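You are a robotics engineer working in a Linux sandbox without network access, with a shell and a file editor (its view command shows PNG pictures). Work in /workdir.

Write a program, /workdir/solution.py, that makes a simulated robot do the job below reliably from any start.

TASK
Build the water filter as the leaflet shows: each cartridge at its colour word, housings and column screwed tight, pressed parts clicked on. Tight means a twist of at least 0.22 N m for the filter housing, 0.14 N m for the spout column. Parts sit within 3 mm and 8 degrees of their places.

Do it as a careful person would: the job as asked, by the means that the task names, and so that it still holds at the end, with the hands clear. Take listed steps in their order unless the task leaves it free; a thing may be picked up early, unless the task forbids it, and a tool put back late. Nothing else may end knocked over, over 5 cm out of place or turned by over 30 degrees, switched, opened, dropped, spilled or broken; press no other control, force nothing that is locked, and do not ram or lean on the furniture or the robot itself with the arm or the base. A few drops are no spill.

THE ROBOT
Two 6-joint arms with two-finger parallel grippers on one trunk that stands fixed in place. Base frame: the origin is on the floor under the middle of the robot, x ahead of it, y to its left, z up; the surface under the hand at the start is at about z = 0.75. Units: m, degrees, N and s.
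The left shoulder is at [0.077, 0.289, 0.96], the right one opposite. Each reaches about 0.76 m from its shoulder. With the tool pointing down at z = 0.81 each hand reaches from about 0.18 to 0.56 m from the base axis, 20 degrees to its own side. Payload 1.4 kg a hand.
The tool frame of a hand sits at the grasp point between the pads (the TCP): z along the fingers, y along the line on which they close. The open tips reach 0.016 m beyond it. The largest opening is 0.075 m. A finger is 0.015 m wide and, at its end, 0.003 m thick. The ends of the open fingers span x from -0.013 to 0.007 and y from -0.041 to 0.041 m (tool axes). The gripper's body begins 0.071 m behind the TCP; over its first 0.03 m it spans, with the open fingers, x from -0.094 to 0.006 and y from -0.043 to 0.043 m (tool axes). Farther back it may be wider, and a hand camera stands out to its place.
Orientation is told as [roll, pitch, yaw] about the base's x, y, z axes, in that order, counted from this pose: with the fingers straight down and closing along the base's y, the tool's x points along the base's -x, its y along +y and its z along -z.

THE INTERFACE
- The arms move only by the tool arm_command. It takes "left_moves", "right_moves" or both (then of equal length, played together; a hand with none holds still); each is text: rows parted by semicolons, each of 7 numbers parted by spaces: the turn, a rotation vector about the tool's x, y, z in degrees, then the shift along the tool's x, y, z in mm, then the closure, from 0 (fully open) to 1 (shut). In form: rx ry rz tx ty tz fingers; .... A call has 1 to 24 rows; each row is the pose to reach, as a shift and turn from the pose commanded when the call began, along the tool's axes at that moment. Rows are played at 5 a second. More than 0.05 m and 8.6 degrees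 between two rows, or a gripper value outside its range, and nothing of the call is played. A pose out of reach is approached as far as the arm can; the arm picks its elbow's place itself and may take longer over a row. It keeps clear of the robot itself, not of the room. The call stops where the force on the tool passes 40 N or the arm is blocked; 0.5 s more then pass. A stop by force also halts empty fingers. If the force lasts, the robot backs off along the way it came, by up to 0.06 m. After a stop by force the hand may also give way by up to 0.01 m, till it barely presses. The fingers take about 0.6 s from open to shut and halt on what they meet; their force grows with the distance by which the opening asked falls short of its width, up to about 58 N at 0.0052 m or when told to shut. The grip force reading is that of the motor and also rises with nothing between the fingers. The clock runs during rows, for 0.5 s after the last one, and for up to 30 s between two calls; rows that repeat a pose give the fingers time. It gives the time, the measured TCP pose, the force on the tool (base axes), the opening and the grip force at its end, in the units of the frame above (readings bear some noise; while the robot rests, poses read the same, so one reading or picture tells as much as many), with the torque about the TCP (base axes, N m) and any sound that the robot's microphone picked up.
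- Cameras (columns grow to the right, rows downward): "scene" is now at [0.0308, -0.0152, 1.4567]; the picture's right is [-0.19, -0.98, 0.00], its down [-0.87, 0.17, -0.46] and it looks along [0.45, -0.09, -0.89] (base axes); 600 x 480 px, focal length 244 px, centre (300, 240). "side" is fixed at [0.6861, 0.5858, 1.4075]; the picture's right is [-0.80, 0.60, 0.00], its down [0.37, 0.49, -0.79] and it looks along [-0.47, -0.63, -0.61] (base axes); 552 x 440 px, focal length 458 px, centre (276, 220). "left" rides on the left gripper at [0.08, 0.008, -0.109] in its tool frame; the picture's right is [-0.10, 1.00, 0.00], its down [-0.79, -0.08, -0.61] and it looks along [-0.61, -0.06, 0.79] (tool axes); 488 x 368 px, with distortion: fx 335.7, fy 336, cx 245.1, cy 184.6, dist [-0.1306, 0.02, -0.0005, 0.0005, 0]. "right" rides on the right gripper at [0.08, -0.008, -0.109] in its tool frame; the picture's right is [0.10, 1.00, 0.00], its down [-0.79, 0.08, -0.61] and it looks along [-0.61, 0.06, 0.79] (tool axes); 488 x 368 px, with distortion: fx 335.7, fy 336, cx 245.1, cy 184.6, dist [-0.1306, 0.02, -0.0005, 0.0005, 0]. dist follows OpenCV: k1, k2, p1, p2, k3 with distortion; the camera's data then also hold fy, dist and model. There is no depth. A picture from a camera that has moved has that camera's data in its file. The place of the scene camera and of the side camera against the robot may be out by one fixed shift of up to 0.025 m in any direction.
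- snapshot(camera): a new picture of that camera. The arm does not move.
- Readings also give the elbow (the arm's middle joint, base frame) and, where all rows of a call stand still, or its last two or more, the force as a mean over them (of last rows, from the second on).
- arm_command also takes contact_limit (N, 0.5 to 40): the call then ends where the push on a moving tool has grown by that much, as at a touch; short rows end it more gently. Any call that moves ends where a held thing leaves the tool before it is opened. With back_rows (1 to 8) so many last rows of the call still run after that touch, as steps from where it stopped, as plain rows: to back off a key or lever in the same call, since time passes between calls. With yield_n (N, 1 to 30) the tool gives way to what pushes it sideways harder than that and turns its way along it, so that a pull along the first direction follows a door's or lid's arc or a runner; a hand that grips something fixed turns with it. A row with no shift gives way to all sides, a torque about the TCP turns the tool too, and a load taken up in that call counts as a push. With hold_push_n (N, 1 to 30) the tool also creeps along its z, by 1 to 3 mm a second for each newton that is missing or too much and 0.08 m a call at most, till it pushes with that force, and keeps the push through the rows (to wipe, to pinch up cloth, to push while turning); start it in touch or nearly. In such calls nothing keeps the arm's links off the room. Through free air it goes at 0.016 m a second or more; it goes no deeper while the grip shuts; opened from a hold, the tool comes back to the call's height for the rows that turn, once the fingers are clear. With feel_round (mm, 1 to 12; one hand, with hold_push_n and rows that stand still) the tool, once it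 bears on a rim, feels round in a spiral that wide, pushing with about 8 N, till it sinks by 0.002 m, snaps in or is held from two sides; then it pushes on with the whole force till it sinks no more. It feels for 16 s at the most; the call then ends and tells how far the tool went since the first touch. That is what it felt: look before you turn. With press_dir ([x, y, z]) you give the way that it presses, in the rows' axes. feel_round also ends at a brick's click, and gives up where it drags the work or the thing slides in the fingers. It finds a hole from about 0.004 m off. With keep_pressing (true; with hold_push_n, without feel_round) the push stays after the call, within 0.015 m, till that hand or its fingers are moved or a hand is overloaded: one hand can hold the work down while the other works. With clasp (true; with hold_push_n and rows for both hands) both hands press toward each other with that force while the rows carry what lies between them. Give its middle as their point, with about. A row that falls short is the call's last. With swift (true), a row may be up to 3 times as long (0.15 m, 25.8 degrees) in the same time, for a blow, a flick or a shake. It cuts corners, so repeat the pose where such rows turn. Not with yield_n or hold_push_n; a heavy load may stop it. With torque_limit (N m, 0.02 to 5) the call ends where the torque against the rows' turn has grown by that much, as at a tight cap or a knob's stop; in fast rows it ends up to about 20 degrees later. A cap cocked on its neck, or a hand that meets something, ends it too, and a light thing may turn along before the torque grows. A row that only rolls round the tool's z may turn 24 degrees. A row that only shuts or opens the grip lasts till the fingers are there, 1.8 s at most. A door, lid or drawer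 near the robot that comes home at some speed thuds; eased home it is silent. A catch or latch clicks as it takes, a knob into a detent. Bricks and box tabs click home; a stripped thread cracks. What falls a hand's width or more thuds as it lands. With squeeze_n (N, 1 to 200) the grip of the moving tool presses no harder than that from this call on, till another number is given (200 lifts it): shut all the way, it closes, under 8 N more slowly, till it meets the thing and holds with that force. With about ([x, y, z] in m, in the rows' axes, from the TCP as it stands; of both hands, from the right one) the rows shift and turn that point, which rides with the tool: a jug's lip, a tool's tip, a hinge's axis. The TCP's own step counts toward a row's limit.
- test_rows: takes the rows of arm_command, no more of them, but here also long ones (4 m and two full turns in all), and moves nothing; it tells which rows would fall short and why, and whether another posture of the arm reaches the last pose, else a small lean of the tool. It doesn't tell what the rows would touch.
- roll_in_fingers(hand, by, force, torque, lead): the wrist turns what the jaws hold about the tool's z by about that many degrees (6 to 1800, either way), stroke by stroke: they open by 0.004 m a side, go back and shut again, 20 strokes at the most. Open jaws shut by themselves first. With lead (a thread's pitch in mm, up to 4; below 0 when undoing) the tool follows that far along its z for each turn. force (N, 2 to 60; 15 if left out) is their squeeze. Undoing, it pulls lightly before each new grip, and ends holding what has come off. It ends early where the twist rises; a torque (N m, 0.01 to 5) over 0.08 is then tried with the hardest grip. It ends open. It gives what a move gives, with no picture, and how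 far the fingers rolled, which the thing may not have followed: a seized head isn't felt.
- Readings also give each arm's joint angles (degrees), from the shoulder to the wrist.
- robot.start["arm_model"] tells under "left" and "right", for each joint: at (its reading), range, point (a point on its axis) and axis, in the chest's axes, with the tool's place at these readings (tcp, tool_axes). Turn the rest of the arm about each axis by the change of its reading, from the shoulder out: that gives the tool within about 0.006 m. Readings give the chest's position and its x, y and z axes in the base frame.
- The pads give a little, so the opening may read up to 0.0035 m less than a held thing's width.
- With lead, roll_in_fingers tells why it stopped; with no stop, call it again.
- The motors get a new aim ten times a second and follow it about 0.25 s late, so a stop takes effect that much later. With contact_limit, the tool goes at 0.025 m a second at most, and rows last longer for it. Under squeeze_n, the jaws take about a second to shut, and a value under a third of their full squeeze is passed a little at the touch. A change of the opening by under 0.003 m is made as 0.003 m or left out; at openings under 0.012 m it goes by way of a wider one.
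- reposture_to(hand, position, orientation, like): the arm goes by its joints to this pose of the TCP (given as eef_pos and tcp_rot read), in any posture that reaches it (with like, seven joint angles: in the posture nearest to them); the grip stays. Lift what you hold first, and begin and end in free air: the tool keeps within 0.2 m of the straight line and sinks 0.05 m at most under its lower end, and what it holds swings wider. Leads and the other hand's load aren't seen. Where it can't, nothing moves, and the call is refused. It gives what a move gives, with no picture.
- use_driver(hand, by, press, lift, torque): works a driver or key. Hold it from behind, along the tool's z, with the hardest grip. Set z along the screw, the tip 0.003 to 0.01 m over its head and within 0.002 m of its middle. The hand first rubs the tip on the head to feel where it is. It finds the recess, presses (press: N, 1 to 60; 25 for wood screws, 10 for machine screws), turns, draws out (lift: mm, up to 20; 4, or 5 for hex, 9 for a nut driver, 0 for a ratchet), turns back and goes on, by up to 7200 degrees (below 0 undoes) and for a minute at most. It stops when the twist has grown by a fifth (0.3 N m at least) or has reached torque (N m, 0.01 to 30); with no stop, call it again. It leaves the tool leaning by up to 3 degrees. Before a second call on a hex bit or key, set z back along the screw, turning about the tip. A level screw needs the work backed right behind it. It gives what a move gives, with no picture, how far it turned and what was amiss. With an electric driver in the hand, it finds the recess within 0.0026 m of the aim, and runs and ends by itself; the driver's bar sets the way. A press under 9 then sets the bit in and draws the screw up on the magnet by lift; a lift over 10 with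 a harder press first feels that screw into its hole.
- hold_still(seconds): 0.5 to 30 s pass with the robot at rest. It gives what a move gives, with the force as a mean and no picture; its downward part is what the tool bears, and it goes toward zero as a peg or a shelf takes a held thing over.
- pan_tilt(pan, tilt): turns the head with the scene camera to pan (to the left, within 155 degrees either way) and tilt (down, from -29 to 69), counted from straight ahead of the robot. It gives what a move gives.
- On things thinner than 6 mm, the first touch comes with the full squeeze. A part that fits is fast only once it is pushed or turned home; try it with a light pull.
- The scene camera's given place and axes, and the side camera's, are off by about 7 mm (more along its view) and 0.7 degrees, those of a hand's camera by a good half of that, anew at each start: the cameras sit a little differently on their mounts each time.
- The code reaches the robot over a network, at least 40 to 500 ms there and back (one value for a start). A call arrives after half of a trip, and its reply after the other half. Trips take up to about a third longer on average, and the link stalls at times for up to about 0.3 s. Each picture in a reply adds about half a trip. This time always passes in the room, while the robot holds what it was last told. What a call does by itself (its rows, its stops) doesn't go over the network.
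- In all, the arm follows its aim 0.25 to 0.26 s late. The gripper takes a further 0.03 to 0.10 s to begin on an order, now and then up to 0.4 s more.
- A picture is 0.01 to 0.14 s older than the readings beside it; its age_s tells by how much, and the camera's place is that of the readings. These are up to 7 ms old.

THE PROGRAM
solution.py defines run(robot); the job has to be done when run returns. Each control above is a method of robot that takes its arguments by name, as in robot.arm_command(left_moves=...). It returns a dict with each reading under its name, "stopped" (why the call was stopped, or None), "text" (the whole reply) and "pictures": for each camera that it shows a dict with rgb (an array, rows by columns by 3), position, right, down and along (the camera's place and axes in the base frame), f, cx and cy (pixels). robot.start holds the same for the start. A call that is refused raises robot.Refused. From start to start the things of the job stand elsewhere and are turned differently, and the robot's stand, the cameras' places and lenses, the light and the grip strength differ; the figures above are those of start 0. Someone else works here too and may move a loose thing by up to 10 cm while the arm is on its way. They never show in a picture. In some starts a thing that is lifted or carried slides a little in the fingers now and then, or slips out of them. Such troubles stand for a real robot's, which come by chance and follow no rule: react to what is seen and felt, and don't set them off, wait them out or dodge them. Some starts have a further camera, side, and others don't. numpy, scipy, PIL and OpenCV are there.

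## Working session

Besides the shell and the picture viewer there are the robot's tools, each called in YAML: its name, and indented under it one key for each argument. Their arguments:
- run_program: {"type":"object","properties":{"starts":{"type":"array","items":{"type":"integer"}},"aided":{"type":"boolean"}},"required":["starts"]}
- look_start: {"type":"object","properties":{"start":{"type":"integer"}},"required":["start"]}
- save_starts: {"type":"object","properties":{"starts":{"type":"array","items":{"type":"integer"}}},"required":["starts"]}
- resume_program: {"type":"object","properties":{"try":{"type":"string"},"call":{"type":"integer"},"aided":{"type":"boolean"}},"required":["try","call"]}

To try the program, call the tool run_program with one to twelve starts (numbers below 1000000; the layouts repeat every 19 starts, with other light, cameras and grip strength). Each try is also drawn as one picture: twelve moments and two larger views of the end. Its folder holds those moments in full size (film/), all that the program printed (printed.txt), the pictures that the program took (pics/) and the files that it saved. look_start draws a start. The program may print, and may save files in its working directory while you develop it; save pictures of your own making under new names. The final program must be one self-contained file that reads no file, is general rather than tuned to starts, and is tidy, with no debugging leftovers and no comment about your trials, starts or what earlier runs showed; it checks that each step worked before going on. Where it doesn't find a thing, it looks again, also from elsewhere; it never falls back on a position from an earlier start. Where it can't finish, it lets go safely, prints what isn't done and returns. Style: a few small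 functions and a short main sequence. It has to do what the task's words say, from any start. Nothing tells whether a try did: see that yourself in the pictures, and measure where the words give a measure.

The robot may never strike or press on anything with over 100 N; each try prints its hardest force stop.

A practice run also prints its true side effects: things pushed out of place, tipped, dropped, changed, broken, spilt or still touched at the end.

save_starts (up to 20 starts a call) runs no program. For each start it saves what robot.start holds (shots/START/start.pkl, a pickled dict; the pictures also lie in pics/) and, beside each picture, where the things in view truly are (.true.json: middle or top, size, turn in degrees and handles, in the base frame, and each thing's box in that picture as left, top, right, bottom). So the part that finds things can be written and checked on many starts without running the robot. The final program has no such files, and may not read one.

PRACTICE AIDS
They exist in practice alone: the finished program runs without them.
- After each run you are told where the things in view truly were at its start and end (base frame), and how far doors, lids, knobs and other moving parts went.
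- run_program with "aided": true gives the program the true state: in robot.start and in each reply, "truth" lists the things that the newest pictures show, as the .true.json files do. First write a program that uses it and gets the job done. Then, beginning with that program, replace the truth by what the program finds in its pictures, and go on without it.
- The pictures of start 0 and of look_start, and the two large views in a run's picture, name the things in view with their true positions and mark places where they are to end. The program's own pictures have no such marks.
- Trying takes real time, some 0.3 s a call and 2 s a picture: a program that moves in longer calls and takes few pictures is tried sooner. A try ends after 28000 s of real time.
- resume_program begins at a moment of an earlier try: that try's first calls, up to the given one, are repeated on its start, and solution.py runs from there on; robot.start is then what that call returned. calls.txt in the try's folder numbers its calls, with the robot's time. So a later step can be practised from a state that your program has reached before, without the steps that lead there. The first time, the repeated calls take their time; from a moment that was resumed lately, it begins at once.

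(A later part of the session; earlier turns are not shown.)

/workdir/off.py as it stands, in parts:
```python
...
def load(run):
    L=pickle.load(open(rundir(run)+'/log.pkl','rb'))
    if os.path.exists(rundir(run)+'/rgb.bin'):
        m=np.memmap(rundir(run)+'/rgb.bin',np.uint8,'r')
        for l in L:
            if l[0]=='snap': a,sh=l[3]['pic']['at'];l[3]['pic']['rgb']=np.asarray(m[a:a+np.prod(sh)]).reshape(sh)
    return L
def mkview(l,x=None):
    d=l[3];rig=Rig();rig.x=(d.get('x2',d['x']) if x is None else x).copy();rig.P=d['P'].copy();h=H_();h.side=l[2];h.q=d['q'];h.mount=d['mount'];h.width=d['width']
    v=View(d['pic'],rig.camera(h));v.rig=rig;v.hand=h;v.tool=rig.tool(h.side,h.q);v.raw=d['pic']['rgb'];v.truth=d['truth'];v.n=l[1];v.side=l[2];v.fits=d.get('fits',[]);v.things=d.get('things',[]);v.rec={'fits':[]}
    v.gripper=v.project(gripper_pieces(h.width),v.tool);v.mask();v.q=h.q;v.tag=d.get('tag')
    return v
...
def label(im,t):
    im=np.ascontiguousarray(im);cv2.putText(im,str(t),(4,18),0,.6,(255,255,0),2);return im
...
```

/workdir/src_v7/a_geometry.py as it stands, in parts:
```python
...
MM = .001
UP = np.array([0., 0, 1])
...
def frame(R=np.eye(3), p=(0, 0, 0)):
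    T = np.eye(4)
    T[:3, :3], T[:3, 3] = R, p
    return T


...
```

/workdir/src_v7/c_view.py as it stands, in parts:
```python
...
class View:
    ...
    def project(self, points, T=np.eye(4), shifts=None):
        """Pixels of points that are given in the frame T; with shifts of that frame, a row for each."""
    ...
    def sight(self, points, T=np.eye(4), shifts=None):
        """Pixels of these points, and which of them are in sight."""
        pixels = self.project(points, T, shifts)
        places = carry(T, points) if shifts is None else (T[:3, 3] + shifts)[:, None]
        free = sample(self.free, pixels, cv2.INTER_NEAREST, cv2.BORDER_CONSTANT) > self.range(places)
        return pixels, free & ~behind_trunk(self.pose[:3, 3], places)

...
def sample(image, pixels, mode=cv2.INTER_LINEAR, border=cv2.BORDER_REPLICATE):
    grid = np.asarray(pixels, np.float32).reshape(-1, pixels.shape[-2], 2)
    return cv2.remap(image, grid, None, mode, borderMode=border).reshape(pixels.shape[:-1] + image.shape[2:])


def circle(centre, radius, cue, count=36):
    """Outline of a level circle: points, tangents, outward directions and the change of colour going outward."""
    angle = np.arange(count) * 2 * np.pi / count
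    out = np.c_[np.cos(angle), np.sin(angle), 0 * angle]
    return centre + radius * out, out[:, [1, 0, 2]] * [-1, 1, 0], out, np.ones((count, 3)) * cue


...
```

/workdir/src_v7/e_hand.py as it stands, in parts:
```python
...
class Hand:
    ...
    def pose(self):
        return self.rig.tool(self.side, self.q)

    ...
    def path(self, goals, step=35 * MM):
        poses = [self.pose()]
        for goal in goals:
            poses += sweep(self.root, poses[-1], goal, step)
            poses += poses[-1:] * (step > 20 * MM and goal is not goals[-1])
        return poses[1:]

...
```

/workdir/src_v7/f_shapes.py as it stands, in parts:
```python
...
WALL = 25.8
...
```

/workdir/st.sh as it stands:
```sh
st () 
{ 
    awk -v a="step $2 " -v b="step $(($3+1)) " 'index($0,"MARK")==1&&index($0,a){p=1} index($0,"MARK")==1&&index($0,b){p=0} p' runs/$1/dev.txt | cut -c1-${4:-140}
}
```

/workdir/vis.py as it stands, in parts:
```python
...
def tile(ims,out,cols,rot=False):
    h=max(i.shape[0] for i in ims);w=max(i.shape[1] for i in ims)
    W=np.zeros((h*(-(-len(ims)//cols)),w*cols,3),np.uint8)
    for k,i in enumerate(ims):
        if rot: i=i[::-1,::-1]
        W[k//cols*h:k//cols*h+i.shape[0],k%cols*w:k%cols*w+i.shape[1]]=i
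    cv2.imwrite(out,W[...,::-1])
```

```bash
cd /workdir && cat t33.py; python3 t33.py 029_start137 strainer limiter | cut -c1-150; python3 t33.py 029_start143 limiter strainer elbow| cut -c1-150; python3 t33.py 029_start146 mineral| cut -c1-150;  python3 t33.py 029_start135 "filter housing" | cut -c1-150|tail -12; cat off.py | head -70
```

```text
from off import *
run=sys.argv[1];last={}
for l in load(run):
    if l[0]=='snap':
        b=[t for t in l[3]['truth'] if t['name']=='filter base']
        for t in l[3]['truth']:
            if any(k in t['name'] for k in sys.argv[2:]):
                s=(tuple(t['centre']),t['yaw'],t['tilt'])
                if last.get(t['name'])!=s: print('#%d'%l[1],t['name'][-7:],s,'base',b and b[0]['yaw'],end='; ')
                last[t['name']]=s
print()
#3 trainer ((0.305, -0.235, 0.764), -90.0, 0) base -90.0; #3 limiter ((0.4, -0.235, 0.764), -90.0, 0) base -90.0; #448 trainer ((0.358, -0.276, 0.76),
#2 trainer ((0.303, -0.341, 0.764), -87.0, 0) base -90.0; #2 limiter ((0.398, -0.337, 0.764), -87.0, 0) base -90.0; #2 t elbow ((0.314, -0.405, 0.772)
#2 rtridge ((0.5, 0.295, 0.808), -90.0, 0) base -90.0; #161 rtridge ((0.496, 0.294, 0.835), -90.0, 1) base -92.0; #170 rtridge ((0.504, -0.001, 0.851)
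#2 housing ((0.527, 0.238, 0.82), -117.0, 0) base -90.0; #2 housing ((0.658, 0.18, 0.816), 36.0, 0) base -90.0; #2 housing ((0.55, 0.065, 0.82), -90.0
import glob,pickle,time,sys,os,json
for f in sorted(glob.glob('/workdir/src/[a-z]_*.py')): exec(compile(open(f).read(),f,'exec'))
exec(open('/workdir/src/dev.py').read().replace("open('dev.txt','w')","sys.stdout").replace("open('rgb.bin','wb')","None"))
from vis import show,tile
np.set_printoptions(precision=3,suppress=True,linewidth=200)
class H_: load=None
def rundir(run): return sorted(glob.glob(f'/workdir/runs/{run}*'))[-1] if not os.path.isdir(f'/workdir/runs/{run}') else f'/workdir/runs/{run}'
def load(run):
    L=pickle.load(open(rundir(run)+'/log.pkl','rb'))
    if os.path.exists(rundir(run)+'/rgb.bin'):
        m=np.memmap(rundir(run)+'/rgb.bin',np.uint8,'r')
        for l in L:
            if l[0]=='snap': a,sh=l[3]['pic']['at'];l[3]['pic']['rgb']=np.asarray(m[a:a+np.prod(sh)]).reshape(sh)
    return L
def mkview(l,x=None):
    d=l[3];rig=Rig();rig.x=(d.get('x2',d['x']) if x is None else x).copy();rig.P=d['P'].copy();h=H_();h.side=l[2];h.q=d['q'];h.mount=d['mount'];h.width=d['width']
    v=View(d['pic'],rig.camera(h));v.rig=rig;v.hand=h;v.tool=rig.tool(h.side,h.q);v.raw=d['pic']['rgb'];v.truth=d['truth'];v.n=l[1];v.side=l[2];v.fits=d.get('fits',[]);v.things=d.get('things',[]);v.rec={'fits':[]}
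    v.gripper=v.project(gripper_pieces(h.width),v.tool);v.mask();v.q=h.q;v.tag=d.get('tag')
    return v
def views(run,ns=None): return [mkview(l) for l in load(run) if l[0]=='snap' and (ns is None or l[1] in ns)]
def benchof(v):
    b=Bench.__new__(Bench);b.rig=v.rig;b.things=[];b.vacant=[];b.phantoms=[];b.backdrop=[]
    for k,T,m in v.things: t=Thing(k,T);t.mounted=m;b.things.append(t)
    return b
def label(im,t):
    im=np.ascontiguousarray(im);cv2.putText(im,str(t),(4,18),0,.6,(255,255,0),2);return im
def overlay(v):
    out=[]
    for kind,T0,T,q,pose in v.fits:
        p=v.pose;v.pose=pose;out.append((v.project(PARTS[kind].shape.outline(carry(inv(T),pose[:3,3]))[0],T),(255,0,255) if q>.2 else (255,255,0)));v.pose=p
    return out
def mosaic(V,cols=4,s=1,out='v/a.png',pts=overlay,box=None):
    tile([label(show(v.raw,None,s,box=box,gain=200/np.percentile(v.raw,97),pts=pts(v))[::-1,::-1],f'#{v.n}') for v in V],out,cols)
if __name__=='__main__':
    ns=set()
    for a in sys.argv[2].split(','): a=a.split('-');ns|=set(range(int(a[0]),int(a[-1])+1))
    V=views(sys.argv[1],ns);mosaic(V,int(sys.argv[3]) if len(sys.argv)>3 else min(4,len(V)),float(sys.argv[4]) if len(sys.argv)>4 else 1);print([v.n for v in V])
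```

```bash
cd /workdir && cat > t33.py <<'E'
from off import *
run=sys.argv[1];last=set()
for l in load(run):
    if l[0]=='snap':
        for t in l[3]['truth']:
            if any(k in t['name'] for k in sys.argv[2:]):
                s=(t['name'][-7:],tuple(t['centre']),t['yaw'],t['tilt'])
                if s not in last: print('#%d'%l[1],*s)
                last.add(s)
print()
E
python3 t33.py 029_start137 strainer limiter; python3 t33.py 029_start143 limiter strainer elbow; python3 t33.py 029_start146 mineral;  python3 t33.py 029_start135 "filter housing" |tail -9
```

```text
#3 trainer (0.305, -0.235, 0.764) -90.0 0
#3 limiter (0.4, -0.235, 0.764) -90.0 0
#448 trainer (0.358, -0.276, 0.76) -126.0 90
#478 trainer (0.36, -0.274, 0.76) -126.0 90
#488 trainer (0.436, -0.292, 0.76) -15.0 90
#563 trainer (0.437, -0.293, 0.76) -32.0 90
#637 trainer (0.412, -0.249, 0.76) -46.0 90
#664 trainer (0.406, -0.257, 0.76) -42.0 90
#664 limiter (0.4, -0.236, 0.764) -99.0 0
#687 trainer (0.408, -0.257, 0.76) -42.0 90

#2 trainer (0.303, -0.341, 0.764) -87.0 0
#2 limiter (0.398, -0.337, 0.764) -87.0 0
#2 t elbow (0.314, -0.405, 0.772) -87.0 0
#94 trainer (0.298, -0.347, 0.764) -86.0 0
#94 limiter (0.393, -0.343, 0.764) -85.0 0
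#94 t elbow (0.309, -0.411, 0.772) -88.0 0
#112 trainer (0.314, -0.347, 0.764) -85.0 0
#112 limiter (0.437, -0.344, 0.76) -69.0 90
#112 t elbow (0.318, -0.414, 0.772) -89.0 0
#527 trainer (0.402, -0.098, 0.811) -2.0 2
#542 trainer (0.403, -0.099, 0.79) -3.0 0
#573 limiter (0.443, -0.351, 0.76) -67.0 90
#599 limiter (0.391, -0.343, 0.76) -84.0 90
#633 limiter (0.391, -0.344, 0.76) -84.0 90
#656 limiter (0.391, -0.337, 0.76) -84.0 90
#790 limiter (0.391, -0.339, 0.76) -86.0 90

#2 rtridge (0.5, 0.295, 0.808) -90.0 0
#161 rtridge (0.496, 0.294, 0.835) -90.0 1
#170 rtridge (0.504, -0.001, 0.851) -123.0 3
#177 rtridge (0.512, -0.001, 0.834) -124.0 0
#183 rtridge (0.509, -0.003, 0.855) -124.0 2
#190 rtridge (0.509, -0.002, 0.834) -108.0 0

#370 housing (0.653, 0.181, 0.84) 36.0 1
#377 housing (0.627, -0.11, 0.777) -109.0 90
#393 housing (0.523, 0.238, 0.85) -117.0 1
#396 housing (0.517, -0.137, 0.959) -139.0 2
#398 housing (0.362, -0.009, 0.875) -153.0 30
#400 housing (0.516, -0.136, 0.963) -139.0 1
#435 housing (0.518, -0.137, 0.86) 175.0 0
#469 housing (0.518, -0.137, 0.851) -172.0 0
```

```bash
cd /workdir && grep -l "left the tool" runs/*/dev.txt | while read f; do awk -v f=$f '/^MARK/{k=$5" "$6} /^   #.*left the tool/{print f, k, substr($0,1,70)}' $f; done | grep -v " seal " | sed 's/runs\///; s/\/dev.txt//' ; ls runs | sed 's/_start.*//' | uniq -c | tail -14 | tr '\n' ' '; . ./st.sh; st 029_start143 1 3 150 | grep -v "fit seal" | head -60
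```

```text
007_start4      #34 79s arm_command {} stopped in row 5 (right hand): the held thin
007_start4      #55 111s arm_command {} stopped in row 5 (right hand): the held thi
007_start4      #72 138s arm_command {} stopped in row 5 (right hand): the held thi
016_start4      #457 768s arm_command {} stopped in row 9 (right hand): the held th
028_start100 8 cap    #242 489s {'squeeze_n': 40} stopped in row 1 (left hand): the held 
028_start127 4 orange    #200 490s  stopped in row 4 (left hand): the held thing left the to
029_start135 11 housing    #371 769s  stopped in row 4 (left hand): the held thing left the to
029_start143 14 limiter    #566 1144s {'squeeze_n': 20} stopped in row 1 (right hand): the hel
029_start146 4 orange    #184 391s  stopped in row 6 (right hand): the held thing left the t
      1 016       1 017       1 018       4 019       6 020       1 021       1 022       4 023      12 024       6 025       1 026       1 027      10 028      12 029 MARK 79 t=148 step 1 seal cpu 44
  plan seal [ 544. -326.  759.] 0.9 right direct p10 y-78 p10 y11 level 0
   at grasp [-0.1 -0.3  0.2 -0.5 -0.1 -1.3]
   width 0.0 of 4.3
  MISHAP the fingers missed the seal
  found seal 0.54 [ 556. -320.  759.] 0
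  plan seal [ 556. -320.  759.] 1.1 right direct p10 y73 p10 y11 level 0
   at grasp [ 0.7 -0.3 -0.2 -1.  -2.8 -4.6]
   width 4.1 of 4.3
   lag -3.2
    base True [0.1 0.2 0.2]
    base True [0.  0.8 0.8]
    release [-0.  -0.2 -0.  -0.6 -0.4  2.7]
    truth (17, [0.777, 0.804])
    base True [ 0.  -0.1  0.1]
    seal flat 0.49 hang 0.95 15
    pinch right p20 y15
    width 10.7 [-0.4 -0.1 -0.1 -0.1  2.3  0.9] (18, [0.777, 0.804])
    width 0.0 [ -0.3  -0.5  -0.1 -15.2   1.7 -24. ] (15, [0.778, 0.802])
    base True [-0.4  1.1 -0.6]
    seal flat 0.63 hang 0.93 0
    pinch right p20 y-1
    width 10.7 [-0.2 -0.3  0.2 -1.8  2.7  0.5] (15, [0.778, 0.802])
    width 0.0 [ -0.   -0.9   0.2 -14.7   2.4 -25. ] (15, [0.778, 0.802])
    base True [-0.1 -0.2  0.1]
    seal flat 0.67 hang 0.92 345
    pinch right p20 y-16
    width 11.1 [-0.5 -0.3 -0.1 -0.5  2.6  0.8] (15, [0.778, 0.802])
    width 0.7 [ -0.7  -1.1   0.4 -14.8   5.4 -23.9] (0, [0.78, 0.785])
    base True [-0.3  0.  -0.7]
    seal flat 0.93 hang 0.53 225
MARK 140 t=295 step 2 seal cpu 49
  plan seal [ 514. -416.  759.] 1.1 right direct p10 y-59 p10 y21 level 0
  plan seal [ 521. -427.  758.] 0.6 right direct p14 y-75 p20 y21 level 0
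   at grasp [ 0.  -0.1 -0.2 -0.6 -0.2 -0.6]
   width 4.4 of 4.3
   lag 0.7
    base True [ 0.2 -1.2 -0.6]
    release [-0.  -0.3 -0.1  1.6  0.3  5.1]
    truth (0, [0.78, 0.785])
    base True [-0.2  0.9  1. ]
    seal flat 0.94 hang 0.53 255
MARK 156 t=322 step 3 seal cpu 51
  plan seal [ 544. -533.  759.] 0.3 right direct p20 y-71 p20 y30 level 0
  plan seal [ 544. -548.  762.] 0.3 right direct p20 y-72 p20 y30 level 0
   at grasp [ 0.1 -0.1 -0.1  0.4 -1.3 -1.3]
   width 3.7 of 4.3
   lag 3.7
    base True [ 0.2 -1.4 -0.7]
    release [ 0.2 -0.7  0.1  0.6  0.8  1.3]
    truth (17, [0.779, 0.802])
    base True [-0.1  0.2  0.5]
    seal flat 0.35 hang 0.91 120
    pinch left p20 y-46
    width 10.7 [ 0.4  0.3 -0.   1.7 -1.6 -0.4] (16, [0.778, 0.802])
    width 3.0 [  0.6   1.1  -0.4  -0.2  -2.5 -12. ] (16, [0.777, 0.803])
    base True [ 0.1 -1.9  0.3]
    seal flat 0.60 hang 0.93 135
    pinch left p20 y-46
    width 11.5 [ 0.6  0.2  0.   0.3 -2.8  0.9] (16, [0.778, 0.802])
```

```bash
cd /workdir && cat calls.py; python3 t33.py 029_start143 "seal" tray | head -20; python3 off.py 029_start143 80-112 4 .75; python3 calls.py 029_start143 79 113 | cut -c1-170
```

```text
import pickle,sys
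L=pickle.load(open(f'/workdir/runs/{sys.argv[1]}/log.pkl','rb'));want=set()
for a in sys.argv[2:]:
    a=a.split('-');want|=set(range(int(a[0]),int(a[-1])+1))
for l in L:
    if l[0]=='call' and l[1] in want:
        k,r=l[3],l[4];side='left' if 'left_moves' in k or k.get('hand')=='left' else 'right';rows=k.get(side+'_moves','').split(';')
        print(l[1],r['time_s'],side[0],len(rows),' '.join('%.1f'%float(x) for x in rows[-1].split()),{a:b for a,b in k.items() if 'moves' not in a and a!='press_dir'} or '',r[side+'_eef_pos'],r[side+'_tcp_rot'],r[side+'_ft_force'],r[side+'_width'],r[side+'_gripper_force'],(r['stopped'] or '')[:60])
#2 ng seal (0.541, -0.323, 0.764) 19.0 2
#2 ng seal (0.513, -0.413, 0.76) 96.0 8
#2 ng seal (0.542, -0.528, 0.764) 15.0 1
#94 ng seal (0.549, -0.321, 0.763) 2.0 5
#94 ng seal (0.508, -0.421, 0.76) 95.0 8
#94 ng seal (0.538, -0.534, 0.764) 13.0 1
#112 ng seal (0.475, -0.222, 0.821) -57.0 11
#112 ng seal (0.523, -0.425, 0.76) 90.0 8
#112 ng seal (0.547, -0.546, 0.764) 10.0 1
#114 ng seal (0.472, -0.223, 0.813) -56.0 1
#119 ng seal (0.473, -0.223, 0.79) -55.0 17
#126 ng seal (0.471, -0.223, 0.79) -55.0 15
#133 ng seal (0.471, -0.223, 0.79) -56.0 15
#140 ng seal (0.471, -0.222, 0.782) -58.0 0
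#151 ng seal (0.471, -0.143, 0.816) -174.0 1
#156 ng seal (0.472, -0.141, 0.782) -173.0 0
#167 ng seal (0.47, -0.063, 0.817) 111.0 0
#172 ng seal (0.473, -0.059, 0.79) 111.0 17
#181 ng seal (0.472, -0.14, 0.782) -173.0 0
#181 ng seal (0.473, -0.058, 0.79) 113.0 16
[82, 94, 96, 98, 100, 103, 105, 112]
113 235.9 r 3 -1.2 -12.1 -0.1 -1.4 -3.1 -5.6 1.0  [0.4662, -0.1991, 0.8278] [0.4, -21.6, 14.2] [0.3, 0.7, -0.7] 0.0041 9.9 
```

View /workdir/v/a.png

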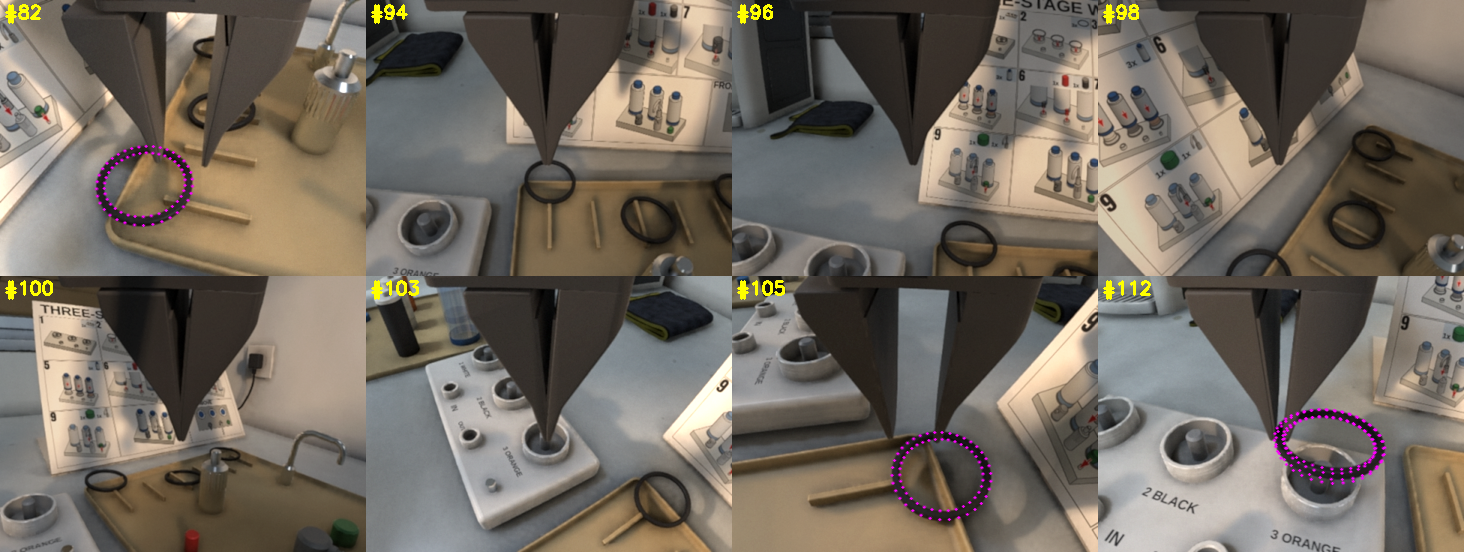

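```bash
cd /workdir && python3 calls.py 029_start143 83-92 104-111 | cut -c1-170; python3 - <<'E'
from off import *
for run in ('029_start143',):
    seen=set()
    for l in load(run):
        if l[0]=='snap':
            for t in l[3]['truth']:
                if t['name'] not in seen: seen.add(t['name']);print(t)
E
```

```text
83 186.0 r 3 -2.3 -1.4 0.7 2.5 -2.1 3.3 0.7  [0.5124, -0.3238, 0.7848] [0.3, -9.5, -74.8] [2.8, -0.2, -0.5] 0.0211 0.0 
84 187.2 r 3 -0.8 -0.3 -0.7 0.1 0.3 5.6 0.7  [0.5128, -0.3247, 0.7799] [1.2, -10.1, -74.7] [1.4, -0.4, -0.9] 0.0211 0.1 
85 190.2 r 7 0.0 -0.0 0.0 0.0 0.0 0.0 1.0 {'squeeze_n': 8} [0.521, -0.3219, 0.7907] [3.5, -10.3, -75.1] [1.5, -1.3, 0.9] 0.0 10.2 
86 191.2 r 2 -1.6 0.1 1.0 -1.1 7.4 -6.4 1.0  [0.5206, -0.3211, 0.7903] [3.5, -10.2, -75.1] [0.6, -0.7, -0.2] 0.0 10.4 
87 192.4 r 2 -0.0 0.0 0.0 -0.0 0.0 -0.0 0.7  [0.5211, -0.3215, 0.79] [3.6, -10.3, -75.2] [1.2, -0.6, 0.2] 0.0211 0.1 
88 193.8 r 4 -1.0 -0.4 0.2 -6.9 5.1 -31.1 0.7  [0.5216, -0.3211, 0.8148] [3.8, -10.4, -75.2] [-0.1, 0.7, -0.5] 0.0211 0.0 
89 194.8 r 2 0.8 0.3 -0.1 3.4 -3.3 7.6 0.7  [0.5218, -0.3209, 0.8138] [3.9, -10.4, -75.2] [1.6, 0.2, -0.2] 0.0211 0.0 
90 195.6 r 1 -0.0 -0.0 0.0 0.0 0.0 0.0 0.7  [0.5218, -0.3206, 0.8139] [3.9, -10.4, -75.1] [0.7, -0.8, 0.1] 0.0211 0.1 
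91 196.6 l 2 0.2 1.5 -0.1 2.5 -1.4 3.0 1.0  [0.2606, 0.4194, 1.001] [-0.4, -9.9, 22.8] [-0.6, 0.1, -0.3] 0.0 41.5 
92 197.3 l 1 0.0 0.0 -0.0 0.0 -0.0 0.0 1.0  [0.2606, 0.4194, 1.001] [-0.4, -9.9, 22.8] [-0.7, -0.5, -0.6] 0.0 41.5 
104 220.7 r 7 -1.0 -5.5 -17.9 -12.0 -97.9 102.8 0.7  [0.5366, -0.3107, 0.7997] [-1.3, -10.5, 76.2] [-2.1, -0.4, -0.2] 0.0211 0.0 
106 222.1 r 2 2.7 -4.1 -0.7 4.9 10.0 -9.7 0.7  [0.5224, -0.3159, 0.7932] [-2.1, -13.9, 76.6] [1.9, 0.7, -0.6] 0.0211 0.2 
107 223.1 r 2 -0.5 -0.1 0.1 5.0 2.5 20.6 0.7  [0.5289, -0.316, 0.7894] [-4.0, -14.4, 77.3] [0.8, -0.7, 1.4] 0.0211 0.1 
108 224.7 r 5 -0.2 -0.0 0.7 2.6 2.1 10.8 0.7  [0.529, -0.316, 0.7804] [-4.2, -14.7, 77.2] [1.4, -0.1, 0.7] 0.0211 0.1 
109 228.0 r 7 0.0 0.0 0.0 -0.0 0.0 -0.0 1.0 {'squeeze_n': 8} [0.5291, -0.314, 0.7807] [-3.9, -15.7, 76.7] [-1.5, -0.1, 2.2] 0.0041 8.7 
110 229.6 r 5 2.5 -0.6 -0.6 -14.0 -12.3 -44.1 1.0  [0.5317, -0.3132, 0.8081] [-4.6, -15.8, 77.0] [-1.1, -0.4, -0.1] 0.0041 9.3 
111 234.1 r 19 9.7 8.0 61.1 -99.6 95.5 10.0 1.0  [0.4706, -0.1955, 0.8347] [-0.4, -11.7, 14.4] [-0.6, -0.6, 0.9] 0.0041 9.4 
{'name': 'filter base', 'centre': [0.45, -0.14, 0.776], 'size': [0.25, 0.126, 0.051], 'yaw': -90.0, 'tilt': 0, 'foot_top_z': [0.75, 0.801]}
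{'name': 'housing seal', 'centre': [0.541, -0.323, 0.764], 'size': [0.056, 0.056, 0.004], 'yaw': 19.0, 'tilt': 2, 'foot_top_z': [0.761, 0.767]}
{'name': 'sediment cartridge', 'centre': [0.378, 0.169, 0.808], 'size': [0.038, 0.038, 0.108], 'yaw': -96.0, 'tilt': 0, 'foot_top_z': [0.754, 0.862]}
{'name': 'cartridge cap', 'centre': [0.292, 0.268, 0.761], 'size': [0.024, 0.024, 0.014], 'yaw': -96.0, 'tilt': 0, 'foot_top_z': [0.754, 0.768]}
{'name': 'carbon cartridge', 'centre': [0.368, 0.08, 0.808], 'size': [0.038, 0.038, 0.108], 'yaw': -96.0, 'tilt': 0, 'foot_top_z': [0.754, 0.862]}
{'name': 'mineral cartridge', 'centre': [0.387, 0.259, 0.808], 'size': [0.038, 0.038, 0.108], 'yaw': -96.0, 'tilt': 0, 'foot_top_z': [0.754, 0.862]}
{'name': 'inlet strainer', 'centre': [0.303, -0.341, 0.764], 'size': [0.013, 0.013, 0.02], 'yaw': -87.0, 'tilt': 0, 'foot_top_z': [0.754, 0.774]}
{'name': 'flow limiter', 'centre': [0.398, -0.337, 0.764], 'size': [0.013, 0.013, 0.02], 'yaw': -87.0, 'tilt': 0, 'foot_top_z': [0.754, 0.774]}
{'name': 'filter housing', 'centre': [0.605, 0.211, 0.816], 'size': [0.054, 0.054, 0.133], 'yaw': -11.0, 'tilt': 0, 'foot_top_z': [0.75, 0.883]}
{'name': 'inlet elbow', 'centre': [0.314, -0.405, 0.772], 'size': [0.029, 0.043, 0.037], 'yaw': -87.0, 'tilt': 0, 'foot_top_z': [0.754, 0.791]}
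```

```bash
cd /workdir && . ./st.sh; st 029_start137 1 3 150 | grep -v "base True" | head -50; python3 t33.py 029_start137 seal | head -8; python3 - <<'E'
from off import *
L=load('029_start137')
print([l[1] for l in L if l[0]=='snap' and any('strainer' in t['name'] for t in l[3]['truth'])])
E
```

```text
MARK 80 t=152 step 1 seal cpu 41
  plan seal [ 507. -245.  759.] 0.9 right direct p20 y67 p20 y23 level 0
    #83 fit seal  q 0.69 seen 0.93 [ 0.  -1.1  0. ] [-4.   0.1  2.9] z 761.6
   at grasp [-0.4  0.4  0.3  1.8  2.5  0.6]
   width 4.7 of 4.3
   lag 0.3
    #89 fit seal held q 0.68 seen 0.76 [-0.3  1.2  0. ] [-0.8  0.6  1.5] z 812.5
    #89 fit seal held q 0.65 seen 0.75 [ 0.   1.6 -0.9] [-1.7  0.5  2.3] z 813.3
    release [-0.1  0.2  0.2 -0.4 -0.5  4.1]
    truth (0, [0.78, 0.785])
    seal flat 0.91 hang 0.53 315
MARK 94 t=209 step 2 seal cpu 43
  plan seal [ 507. -337.  759.] 0.9 right direct p20 y-65 p20 y32 level 0
    #96 fit seal  q 0.68 seen 0.97 [-1.1 -0.1 -0. ] [-2.9 -0.7  1.6] z 760.3
   at grasp [ 0.1  0.4 -0.   1.2 -1.1  0.1]
   width 4.3 of 4.3
   lag 0.6
    #103 fit seal held q 0.65 seen 0.81 [-1.1  1.6 -0. ] [0.2 0.6 0.8] z 811.6
    #103 fit seal held q 0.65 seen 0.78 [-1.1  2.   1.2] [-0.4  0.4  1.4] z 812.1
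    release [-0.1 -0.  -0.3 -0.9 -0.4  1.5]
    truth (17, [0.778, 0.802])
    seal flat 0.91 hang 0.97 315
    pinch left p20 y-45
    width 9.0 [-0.6  0.   0.  -0.1  1.1  0.1] (16, [0.78, 0.801])
    width 9.0 [-0.4  1.3 -0.3  3.7  1.1 -4.6] (15, [0.781, 0.801])
    seal flat 0.95 hang 0.95 240
MARK 116 t=264 step 3 seal cpu 45
  plan seal [ 507. -430.  759.] 0.7 right direct p20 y-76 p20 y40 level 0
    #119 fit seal  q 0.69 seen 0.97 [-0.9  0.2 -0. ] [-2.9  3.5  2.2] z 760.9
   at grasp [ 0.6  0.5 -0.5  2.  -1.6  0.3]
   width 4.3 of 4.3
   lag 2.7
    #126 fit seal held q 0.66 seen 0.75 [-3.1  1.2 -0.2] [-1.9 -0.   2.6] z 813.8
    #126 fit seal held q 0.68 seen 0.74 [-3.2  1.2 -1.3] [-2.3 -0.2  2.9] z 814.1
    release [-0.1  0.5 -0.1 -0.5 -1.1  5.7]
    truth (0, [0.78, 0.785])
    seal flat 0.94 hang 0.55 255
#3 ng seal (0.505, -0.245, 0.763) -90.0 0
#3 ng seal (0.505, -0.335, 0.763) -90.0 0
#3 ng seal (0.505, -0.425, 0.763) -90.0 0
#89 ng seal (0.472, -0.123, 0.813) -134.0 1
#94 ng seal (0.473, -0.122, 0.782) -133.0 0
#103 ng seal (0.472, -0.042, 0.815) 10.0 2
#108 ng seal (0.472, -0.04, 0.79) 10.0 17
#116 ng seal (0.47, -0.119, 0.782) -133.0 0
[3, 5, 7, 9, 11, 14, 16, 18, 21, 23, 25, 27, 29, 31, 34, 36, 38, 40, 43, 45, 47, 49, 51, 54, 56, 58, 61, 63, 65, 67, 69, 71, 74, 76, 78, 80, 83, 89, 94, 96, 103, 108, 116, 119, 126, 131, 134, 137, 140, 143, 145, 147, 155, 157, 160, 163, 165, 174, 176, 179, 182, 184, 193, 197, 200, 204, 213, 216, 219, 223, 234, 237, 240, 244, 252, 256, 259, 262, 264, 266, 268, 281, 317, 320, 323, 326, 328, 330, 332, 347, 382, 385, 388, 391, 394, 396, 398, 410, 446, 448, 450, 452, 454, 458, 460, 462, 464, 467, 470, 472, 474, 478, 488, 490, 492, 494, 497, 500, 502, 505, 507, 509, 511, 513, 515, 518, 520, 522, 524, 527, 529, 532, 534, 536, 538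, 541, 543, 545, 547, 550, 553, 563, 565, 567, 569, 571, 573, 575, 578, 580, 582, 584, 586, 588, 591, 593, 595, 597, 600, 602, 605, 607, 609, 611, 614, 616, 618, 620, 623, 626, 637, 639, 641, 643, 645, 648, 650, 654, 664, 666, 668, 670, 672, 674, 677, 687, 689, 691, 693, 695, 698, 700, 703, 705, 707, 709, 711, 713, 716, 718, 720, 722, 725, 727, 730, 732, 734, 736, 739, 741, 743, 745, 748, 750, 753, 755, 757, 759, 761, 764, 766, 768, 770, 774, 776, 779, 781, 783, 785, 787, 789, 792, 794, 796, 798]
```

```bash
cd /workdir && python3 calls.py 029_start137 444-449 | cut -c1-170; python3 off.py 029_start137 78,446,448,458,470,478 3 .9; cat runs/029_start137/printed.txt | head; ls runs/029_start137
```

```text
444 968.0 l 2 0.0 -0.0 -0.0 -0.0 0.0 -0.0 0.3  [0.4613, 0.0469, 0.9222] [-3.1, -34.3, -19.8] [-1.5, 0.7, -0.9] 0.0507 0.0 
445 969.7 l 5 0.1 -0.8 -0.1 -24.5 -1.5 -36.4 0.3  [0.4614, 0.0485, 0.9549] [-3.1, -34.2, -19.7] [-0.4, 0.1, -1.6] 0.0507 0.1 
447 976.3 l 23 25.8 -3.5 32.9 140.4 -310.3 111.9 0.6  [0.2999, -0.2321, 0.8219] [-3.5, -41.8, -61.3] [0.4, 0.6, 1.1] 0.0296 0.1 
449 978.5 l 6 0.1 10.0 0.2 37.7 4.7 -142.8 0.6  [0.2524, -0.1205, 0.8888] [-3.1, -31.3, -61.9] [0.0, -2.2, -0.4] 0.0296 0.1 
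[78, 446, 448, 458, 470, 478]
Stopped: no hand can get at the strainer. Not mounted: strainer, limiter, elbow, column, knob, spout
calls.txt
dev.txt
film
film.png
log.pkl
pics
printed.txt
rgb.bin
solution.py
```

View /workdir/v/a.png

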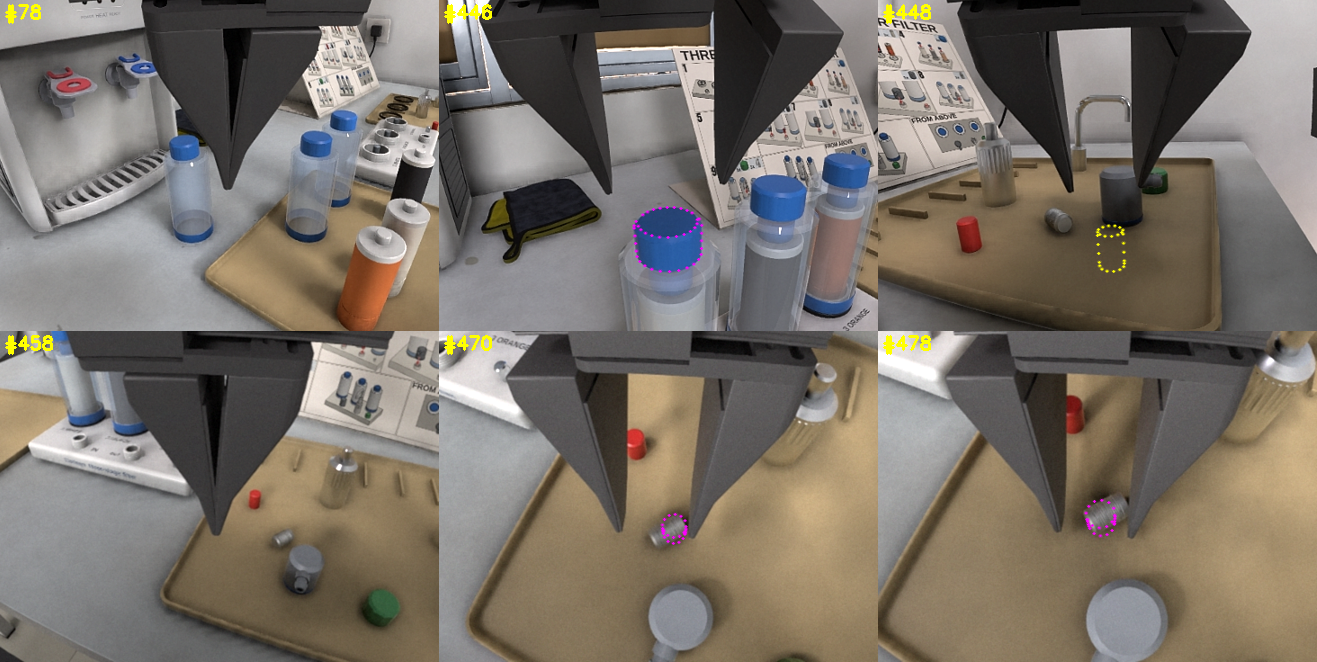

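```bash
cd /workdir && grep -h "out of reach\|leant\|blocked" runs/029*/dev.txt | cut -c1-230; . ./st.sh; st 029_start144 7 7 200 | head; for s in 133 139; do grep -B6 Traceback runs/029_start$s/dev.txt | cut -c1-200; done; python3 calls.py 029_start133 111-114 | cut -c1-170;python3 calls.py 029_start139 141-144 | cut -c1-170; python3 calls.py 029_start138 209-214 240-241| cut -c1-170; python3 calls.py 029_start144 238-242| cut -c1-170
```

```text
   #114 276s   {'right hand out of reach, approached as far as the arm can': "row 1 (row 1: the arm can't take that pose from this posture; short by 0.0 m and 4.0 degre"}
    return reply['stopped'] or 'the arm was blocked' * differ(forward(self.read), forward(aims[-1]), 15, 10)
   #678 1368s  stopped in row 4 (right hand): the arm was blocked; the commanded pose is now the measured {'heard': 'snap'}
   #655 1394s {'squeeze_n': 20}  {'the right forearm leant on something, up to 4 N': ''}
   #241 506s   {'left hand out of reach, approached as far as the arm can': "row 2 (row 2: the arm would meet the robot's body; short by 0.005 m and 1.0 degrees)"}
    return reply['stopped'] or 'the arm was blocked' * differ(forward(self.read), forward(aims[-1]), 15, 10)
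   #144 348s   {'right hand out of reach, approached as far as the arm can': "row 1 (row 1: the arm can't take that pose from this posture; short by 0.0 m and 3.0 degre"}
    return reply['stopped'] or 'the arm was blocked' * differ(forward(self.read), forward(aims[-1]), 15, 10)
   #242 528s   {'left hand out of reach, approached as far as the arm can': "row 9 (row 9: the arm would meet the robot's body; short by 0.004 m and 1.0 degrees)"}
    return reply['stopped'] or 'the arm was blocked' * differ(forward(self.read), forward(aims[-1]), 15, 10)
MARK 215 t=482 step 7 cap cpu 53
  MISHAP no hand can get at the cap
  found cap 0.26 [167. 168. 754.] 0
  MISHAP no hand can get at the cap
   #242 528s   {'left hand out of reach, approached as far as the arm can': "row 9 (row 9: the arm would meet the robot's body; short by 0.004 m and 1.0 degrees)"}
Traceback (most recent call last):
  File "solution.py", line 1959, in run
    try: _run(spy)
         ~~~~^^^^^
  File "solution.py", line 1886, in run
    base True [-0.2  0.6  0.7]
Traceback (most recent call last):
Traceback (most recent call last):
111 263.7 r 12 -0.0 -0.1 0.0 9.4 0.9 32.5 0.7  [0.3611, -0.0758, 0.7995] [-0.5, -17.5, 30.9] [-0.2, -1.0, 0.9] 0.0254 0.0 
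112 270.6 r 7 0.0 -0.0 0.0 -0.0 -0.0 -0.0 1.0 {'squeeze_n': 3} [0.3607, -0.0767, 0.796] [-0.4, -17.7, 30.0] [-0.3, 0.3, 1.3] 0.0083 19.4 
113 273.8 r 12 -0.2 -1.9 0.1 -20.1 0.3 -36.3 1.0  [0.3542, -0.0795, 0.7997] [-0.1, -15.6, 29.2] [1.8, 0.2, -11.2] 0.007 49.9 
114 275.7 r 2 0.0 0.0 -0.0 0.0 -0.0 0.0 0.7  [0.3538, -0.0793, 0.7984] [0.8, -15.4, 28.6] [-1.1, 1.1, 0.1] 0.0248 0.0 
141 335.7 r 14 0.3 -0.0 -0.2 7.6 -4.9 36.2 0.7  [0.4706, -0.0904, 0.7982] [1.0, -17.0, -16.0] [0.2, -0.3, 0.3] 0.025 0.1 
142 342.7 r 7 0.0 -0.0 0.0 0.0 -0.0 0.0 1.0 {'squeeze_n': 3} [0.4696, -0.0915, 0.7956] [0.7, -17.2, -17.0] [-2.2, -0.6, 3.2] 0.0082 39.7 
143 345.9 r 12 -1.1 -1.2 0.3 -16.0 3.3 -39.6 1.0  [0.464, -0.0903, 0.7987] [1.0, -15.2, -16.7] [-1.5, -0.1, -11.3] 0.0078 37.4 
144 348.4 r 2 0.0 -0.0 0.0 0.0 0.0 0.0 0.7  [0.4643, -0.0886, 0.7973] [1.6, -14.9, -16.9] [0.4, -0.1, -0.5] 0.0248 0.0 
209 453.2 l 3 0.0 0.0 -0.1 0.1 -0.8 19.4 0.5  [0.2027, 0.223, 0.7926] [0.8, 13.1, -28.4] [0.1, 0.0, 1.6] 0.0406 0.0 
210 454.8 l 4 -0.0 -0.1 0.0 -3.0 -0.9 10.3 0.5  [0.2023, 0.2223, 0.7822] [0.8, 12.8, -28.5] [1.2, 0.1, 1.0] 0.0406 0.1 
212 456.4 l 3 -0.0 -0.0 0.0 -0.0 -0.0 -0.0 1.0 {'squeeze_n': 40} [0.2018, 0.2228, 0.7816] [1.1, 13.0, -28.4] [-0.2, 0.7, -0.3] 0.0219 39.4 stopped in row 1 (left hand): t
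213 457.6 r 2 0.3 -0.3 0.0 -4.5 -1.5 1.1 0.7  [0.257, -0.4275, 1.0004] [-1.2, -10.7, -18.2] [-1.1, -0.2, 0.8] 0.025 0.1 
214 458.5 r 1 0.0 0.0 -0.0 0.0 0.0 -0.0 0.7  [0.257, -0.4275, 1.0004] [-1.2, -10.7, -18.2] [-0.9, 1.1, -0.3] 0.025 0.1 
240 504.8 l 3 1.0 -0.1 1.0 13.3 -0.8 13.1 0.5  [0.2102, 0.3904, 0.7858] [4.0, -35.9, 106.4] [-0.8, -0.4, 0.7] 0.0407 0.1 
241 506.0 l 4 -0.1 0.1 -1.3 4.2 -1.4 8.3 0.5  [0.2102, 0.391, 0.7832] [3.8, -35.9, 106.6] [0.4, 0.3, 0.8] 0.0407 0.1 
238 520.5 l 6 9.0 -1.4 23.6 -113.2 -36.6 39.2 1.0  [0.2251, 0.1507, 0.9014] [2.2, -21.5, -85.8] [-0.9, 0.5, -0.3] 0.0 0.1 
240 524.7 l 16 15.1 14.4 79.6 -47.3 -115.1 12.1 1.0  [0.1174, 0.0873, 0.9049] [3.4, -0.5, -164.9] [0.9, 0.1, -0.5] 0.0 0.0 
242 527.6 l 10 -0.3 0.4 -23.0 33.4 -124.8 -2.4 1.0  [0.121, 0.2064, 0.9026] [4.1, -1.1, -144.4] [-0.3, -1.0, 0.5] 0.0 0.0 
```

```bash
cd /workdir && cat t41.py p3.py; cat t17.py | head -30
```

```text
from off import *
import re
for run in sys.argv[1:]:
    if not os.path.exists(rundir(run)+'/log.pkl'): continue
    L=load(run);prev={};np.set_printoptions(precision=3)
    for l in L:
        if l[0]!='call': continue
        r=l[4];bad=[(k,v) for k,v in r.items() if 'out of reach' in k]
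        for side in('left','right'):
            if side+'_moves' in l[3]:
                T=frame(Rotation.from_euler('xyz',r[side+'_tcp_rot'],degrees=True).as_matrix()@DOWN,r[side+'_eef_pos'])
                if bad and 'body' in str(bad[0][1]):
                    rows=np.array([[float(x) for x in row.split()] for row in l[3][side+'_moves'].split(';')])
                    k=int(re.search(r'row (\d+):',bad[0][1]).group(1))
                    print(run[-3:],l[1],side[0],T[:3,3].round(3),about(T),'w%.0f'%(r[side+'_width']*1000),'gap %.0f'%(1000*clearance(T,gripper_balls(round(r[side+'_width'],3))[18:],TRUNK)),'q',np.round(r[side+'_joint angles']).astype(int)[[0,1,3,4,5,6]],'row %d/%d'%(k,len(rows)),rows[k-1,3:6].round(),re.search(r'short by ([\d.]+)',bad[0][1]).group(1),'moved',((T[:3,3]-prev[side][:3,3])*1000).round())
                prev[side]=T
from off import *
NAME={'filter housing':'housing','mineral cartridge':'orange cartridge','carbon cartridge':'black cartridge','sediment cartridge':'white cartridge','cartridge cap':'cap','flow limiter':'limiter','housing seal':'seal','inlet elbow':'elbow'}
class Fake:
    def __init__(s,st): s.start=st
def layout(s):
    T={}
    for f in glob.glob(f'shots/{s}/pics/*.true.json'):
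        for t in json.load(open(f))['things']: T[(t['name'],tuple(t['centre']))]=t
    b=Bench(Fake(pickle.load(open(f'shots/{s}/start.pkl','rb'))));pass
    for t in T.values():
        if t['name']=='filter base': b.rig.x[48:]=*t['centre'][:2],rad(t['yaw'])
        elif t['name'] in NAME: b.things.append(Thing(NAME[t['name']],flat(*t['centre'][:2],.759 if 'seal' in t['name'] else .754,np.pi)))
    el=[t for t in b.things if t.kind=='elbow'][0];el.local[0,3]+=.007;p=el.local[:3,3]
    for k,d in(('strainer',(-.015,.065)),('knob',(-.011,-.069)),('column',(.1225,-.017)),('spout',(.098,-.141))): b.things.append(Thing(k,flat(p[0]+d[0],p[1]+d[1],.754,np.pi)))
    b.backdrop=backdrop(*b.rig.x[48:50]);return b
if __name__=='__main__':
  for s in map(int,sys.argv[1:]):
    b=layout(s);t0=time.time();out=[]
    for kind,place in leaflet(b.rig):
        seat=flat(*place+UP*PARTS[kind].seat*MM,-np.pi/2);txt=kind[:3]
        for _ in range(3):
            things=[t for t in b.things if t.kind==kind and not t.mounted];target=seat_site(b,things[0],seat)
            thing=min(things,key=lambda thing:min(plan(b,grips(kind),Site(b,thing,thing.pose()),target).cost,20)+30*apart(thing.pose(),target.T))
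            total,(_,hand,grip,poses),direct=plan_transfer(b,thing,target)
            if total==np.inf: txt+=' !!!INF';break
            txt+=' %s%s l%d %s c%.0f'%('' if direct else 'RELAY ',hand.side[0],round(grip.level*1000),about(poses[1]@grip.frame).replace(' ',''),total)
            if kind not in('seal','spout') and not b.on_base(thing.pose()[:3,3]): b.vacant.append(thing.pose()[:3,3])
            thing.put(poses[1])
            if direct: break
        thing.put(b.rig.base()@seat);thing.mounted=True
        if kind in THREADS:
            try: h,g,T,span=plan_strokes(b,thing);txt+=' [%s l%d %s %d]'%(h.side[0],round(g.level*1000),about(T@g.frame).replace(' ',''),span)
            except Mishap: txt+=' [!!!]'
        if kind=='seal':
            c=[plan(b,PINCHES,Site(b,thing,thing.pose()@flat(0,0,0,a),.035,keyed=True)) for a in rad([0,45,90,135])];w=max(c,key=lambda p:p.cost);txt+=' (%.0f %s)'%(w.cost,w.grip and about(w.poses[0]@w.grip.frame)[:3])
        out.append(txt)
    print('S%d %.0fs'%(s,time.time()-t0),'; '.join(out))
from off import *
TN={'housing':'filter housing','orange cartridge':'mineral','black cartridge':'carbon','white cartridge':'sediment','cap':'cartridge cap','limiter':'limiter','strainer':'strainer','column':'column','seal':'seal','elbow':'elbow'}
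def G_of(r,s,rig): return rig.tool(s,inverse(inv(Rig.ROOT[s])@frame(Rotation.from_euler('xyz',r[s+'_tcp_rot'],degrees=True).as_matrix()@DOWN,r[s+'_eef_pos'])))
for run in sys.argv[1:]:
    L=[l for l in load(run) if l[0] in('call','snap')];out=[]
    for i,l in enumerate(L):
        if l[0]=='call' and l[3].get('squeeze_n') in (8,20,30,35,40,50):
            s='left' if 'left_moves' in l[3] else 'right'
            a=[x for x in L[:i] if x[0]=='snap'][-1][3];b=next((x for x in L[i:] if x[0]=='snap'),None)
            if not b or not a['fits'] or len(b[3]['fits'])<1 or b[1]-l[1]>8: continue
            kind=a['fits'][-1][0];n=b[1];b=b[3]
            if kind not in TN or b['fits'][0][0]!=kind: continue
            rig=Rig();rig.x=a['x'];G0=G_of(l[4],s,rig);rig.x=b['x'];G1=rig.tool(s,b['q'])
            f=lambda d,G:min((t for t in d['truth'] if TN[kind] in t['name']),key=lambda t:norm(t['centre']-G[:3,3]),default=None)
            t0,t1=f(a,G0),f(b,G1)
            if not t0 or not t1 or norm(t1['centre']-G1[:3,3])>.12: continue
            d=(inv(G1)@[*t1['centre'],1]-inv(G0)@[*t0['centre'],1])[:3];d=G1[:3,:3]@d*1000
            rose=(L[i+1][4][s+'_eef_pos'][2]-l[4][s+'_eef_pos'][2])*1000
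            out.append('%s#%d %.0f%s%s'%(kind[:3],n,d[2],' t%d'%t1['tilt'] if t1['tilt']>3 else '',' (rose %.0f)'%rose if d[2]<-5 else ''))
    print(run,' | '.join(out))
```

```bash
cd /workdir && cat > t51.py <<'E'
from off import *
def seals(pats):
    for pat in pats:
      for d in sorted(glob.glob('runs/'+pat+'*')):
        run=os.path.basename(d)
        for l in load(run):
            if l[0]=='snap' and l[3].get('fits') and len(l[3]['fits'])==1 and l[3]['fits'][0][0]=='seal' and l[3]['fits'][0][3]>.33:
                v=mkview(l);v.T=v.fits[0][2];v.pose=v.fits[0][4];v.run=run;yield v
def clutter(view,T):
    u=np.mgrid[-42:43,-42:43][::-1].transpose(1,2,0)
    pixels,seen=view.sight(np.dstack([u,0*u[...,0]])*MM,frame(p=T[:3,3]))
    patch=cv2.GaussianBlur(sample(view.grey,pixels),(0,0),.7)
    g=norm(np.gradient(patch),axis=0)
    ring=np.zeros(view.grey.shape,np.uint8);cv2.polylines(ring,[view.project(circle(UP*.002,WALL*MM,0)[0],T).round().astype(np.int32)],True,1,int(9*MM*335/norm(view.pose[:3,3]-T[:3,3])))
    seen&=sample(ring,pixels,cv2.INTER_NEAREST)==0
    e=np.clip((g-.03)/.04,0,1)*seen
    return patch,e,seen
if __name__=='__main__':
    V=list(seals(['029']));print(len(V));ims=[]
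    for v in V[:32]:
        p,e,s=clutter(v,v.T);g=np.exp(p);g=np.clip(g/np.percentile(g,90)*200,0,255)
        a=np.dstack([g,g,g]);b=np.dstack([np.maximum(g*.6,e*255),g*.6*(1-e),g*.6*(1-e)+60*~s])
        ims.append(label(cv2.resize(np.hstack([a,b]).astype(np.uint8),None,fx=2,fy=2),f'{v.run[-3:]}#{v.n}'))
    tile(ims,'v/a.png',4)
E
python3 t51.py
```

```text
43
```

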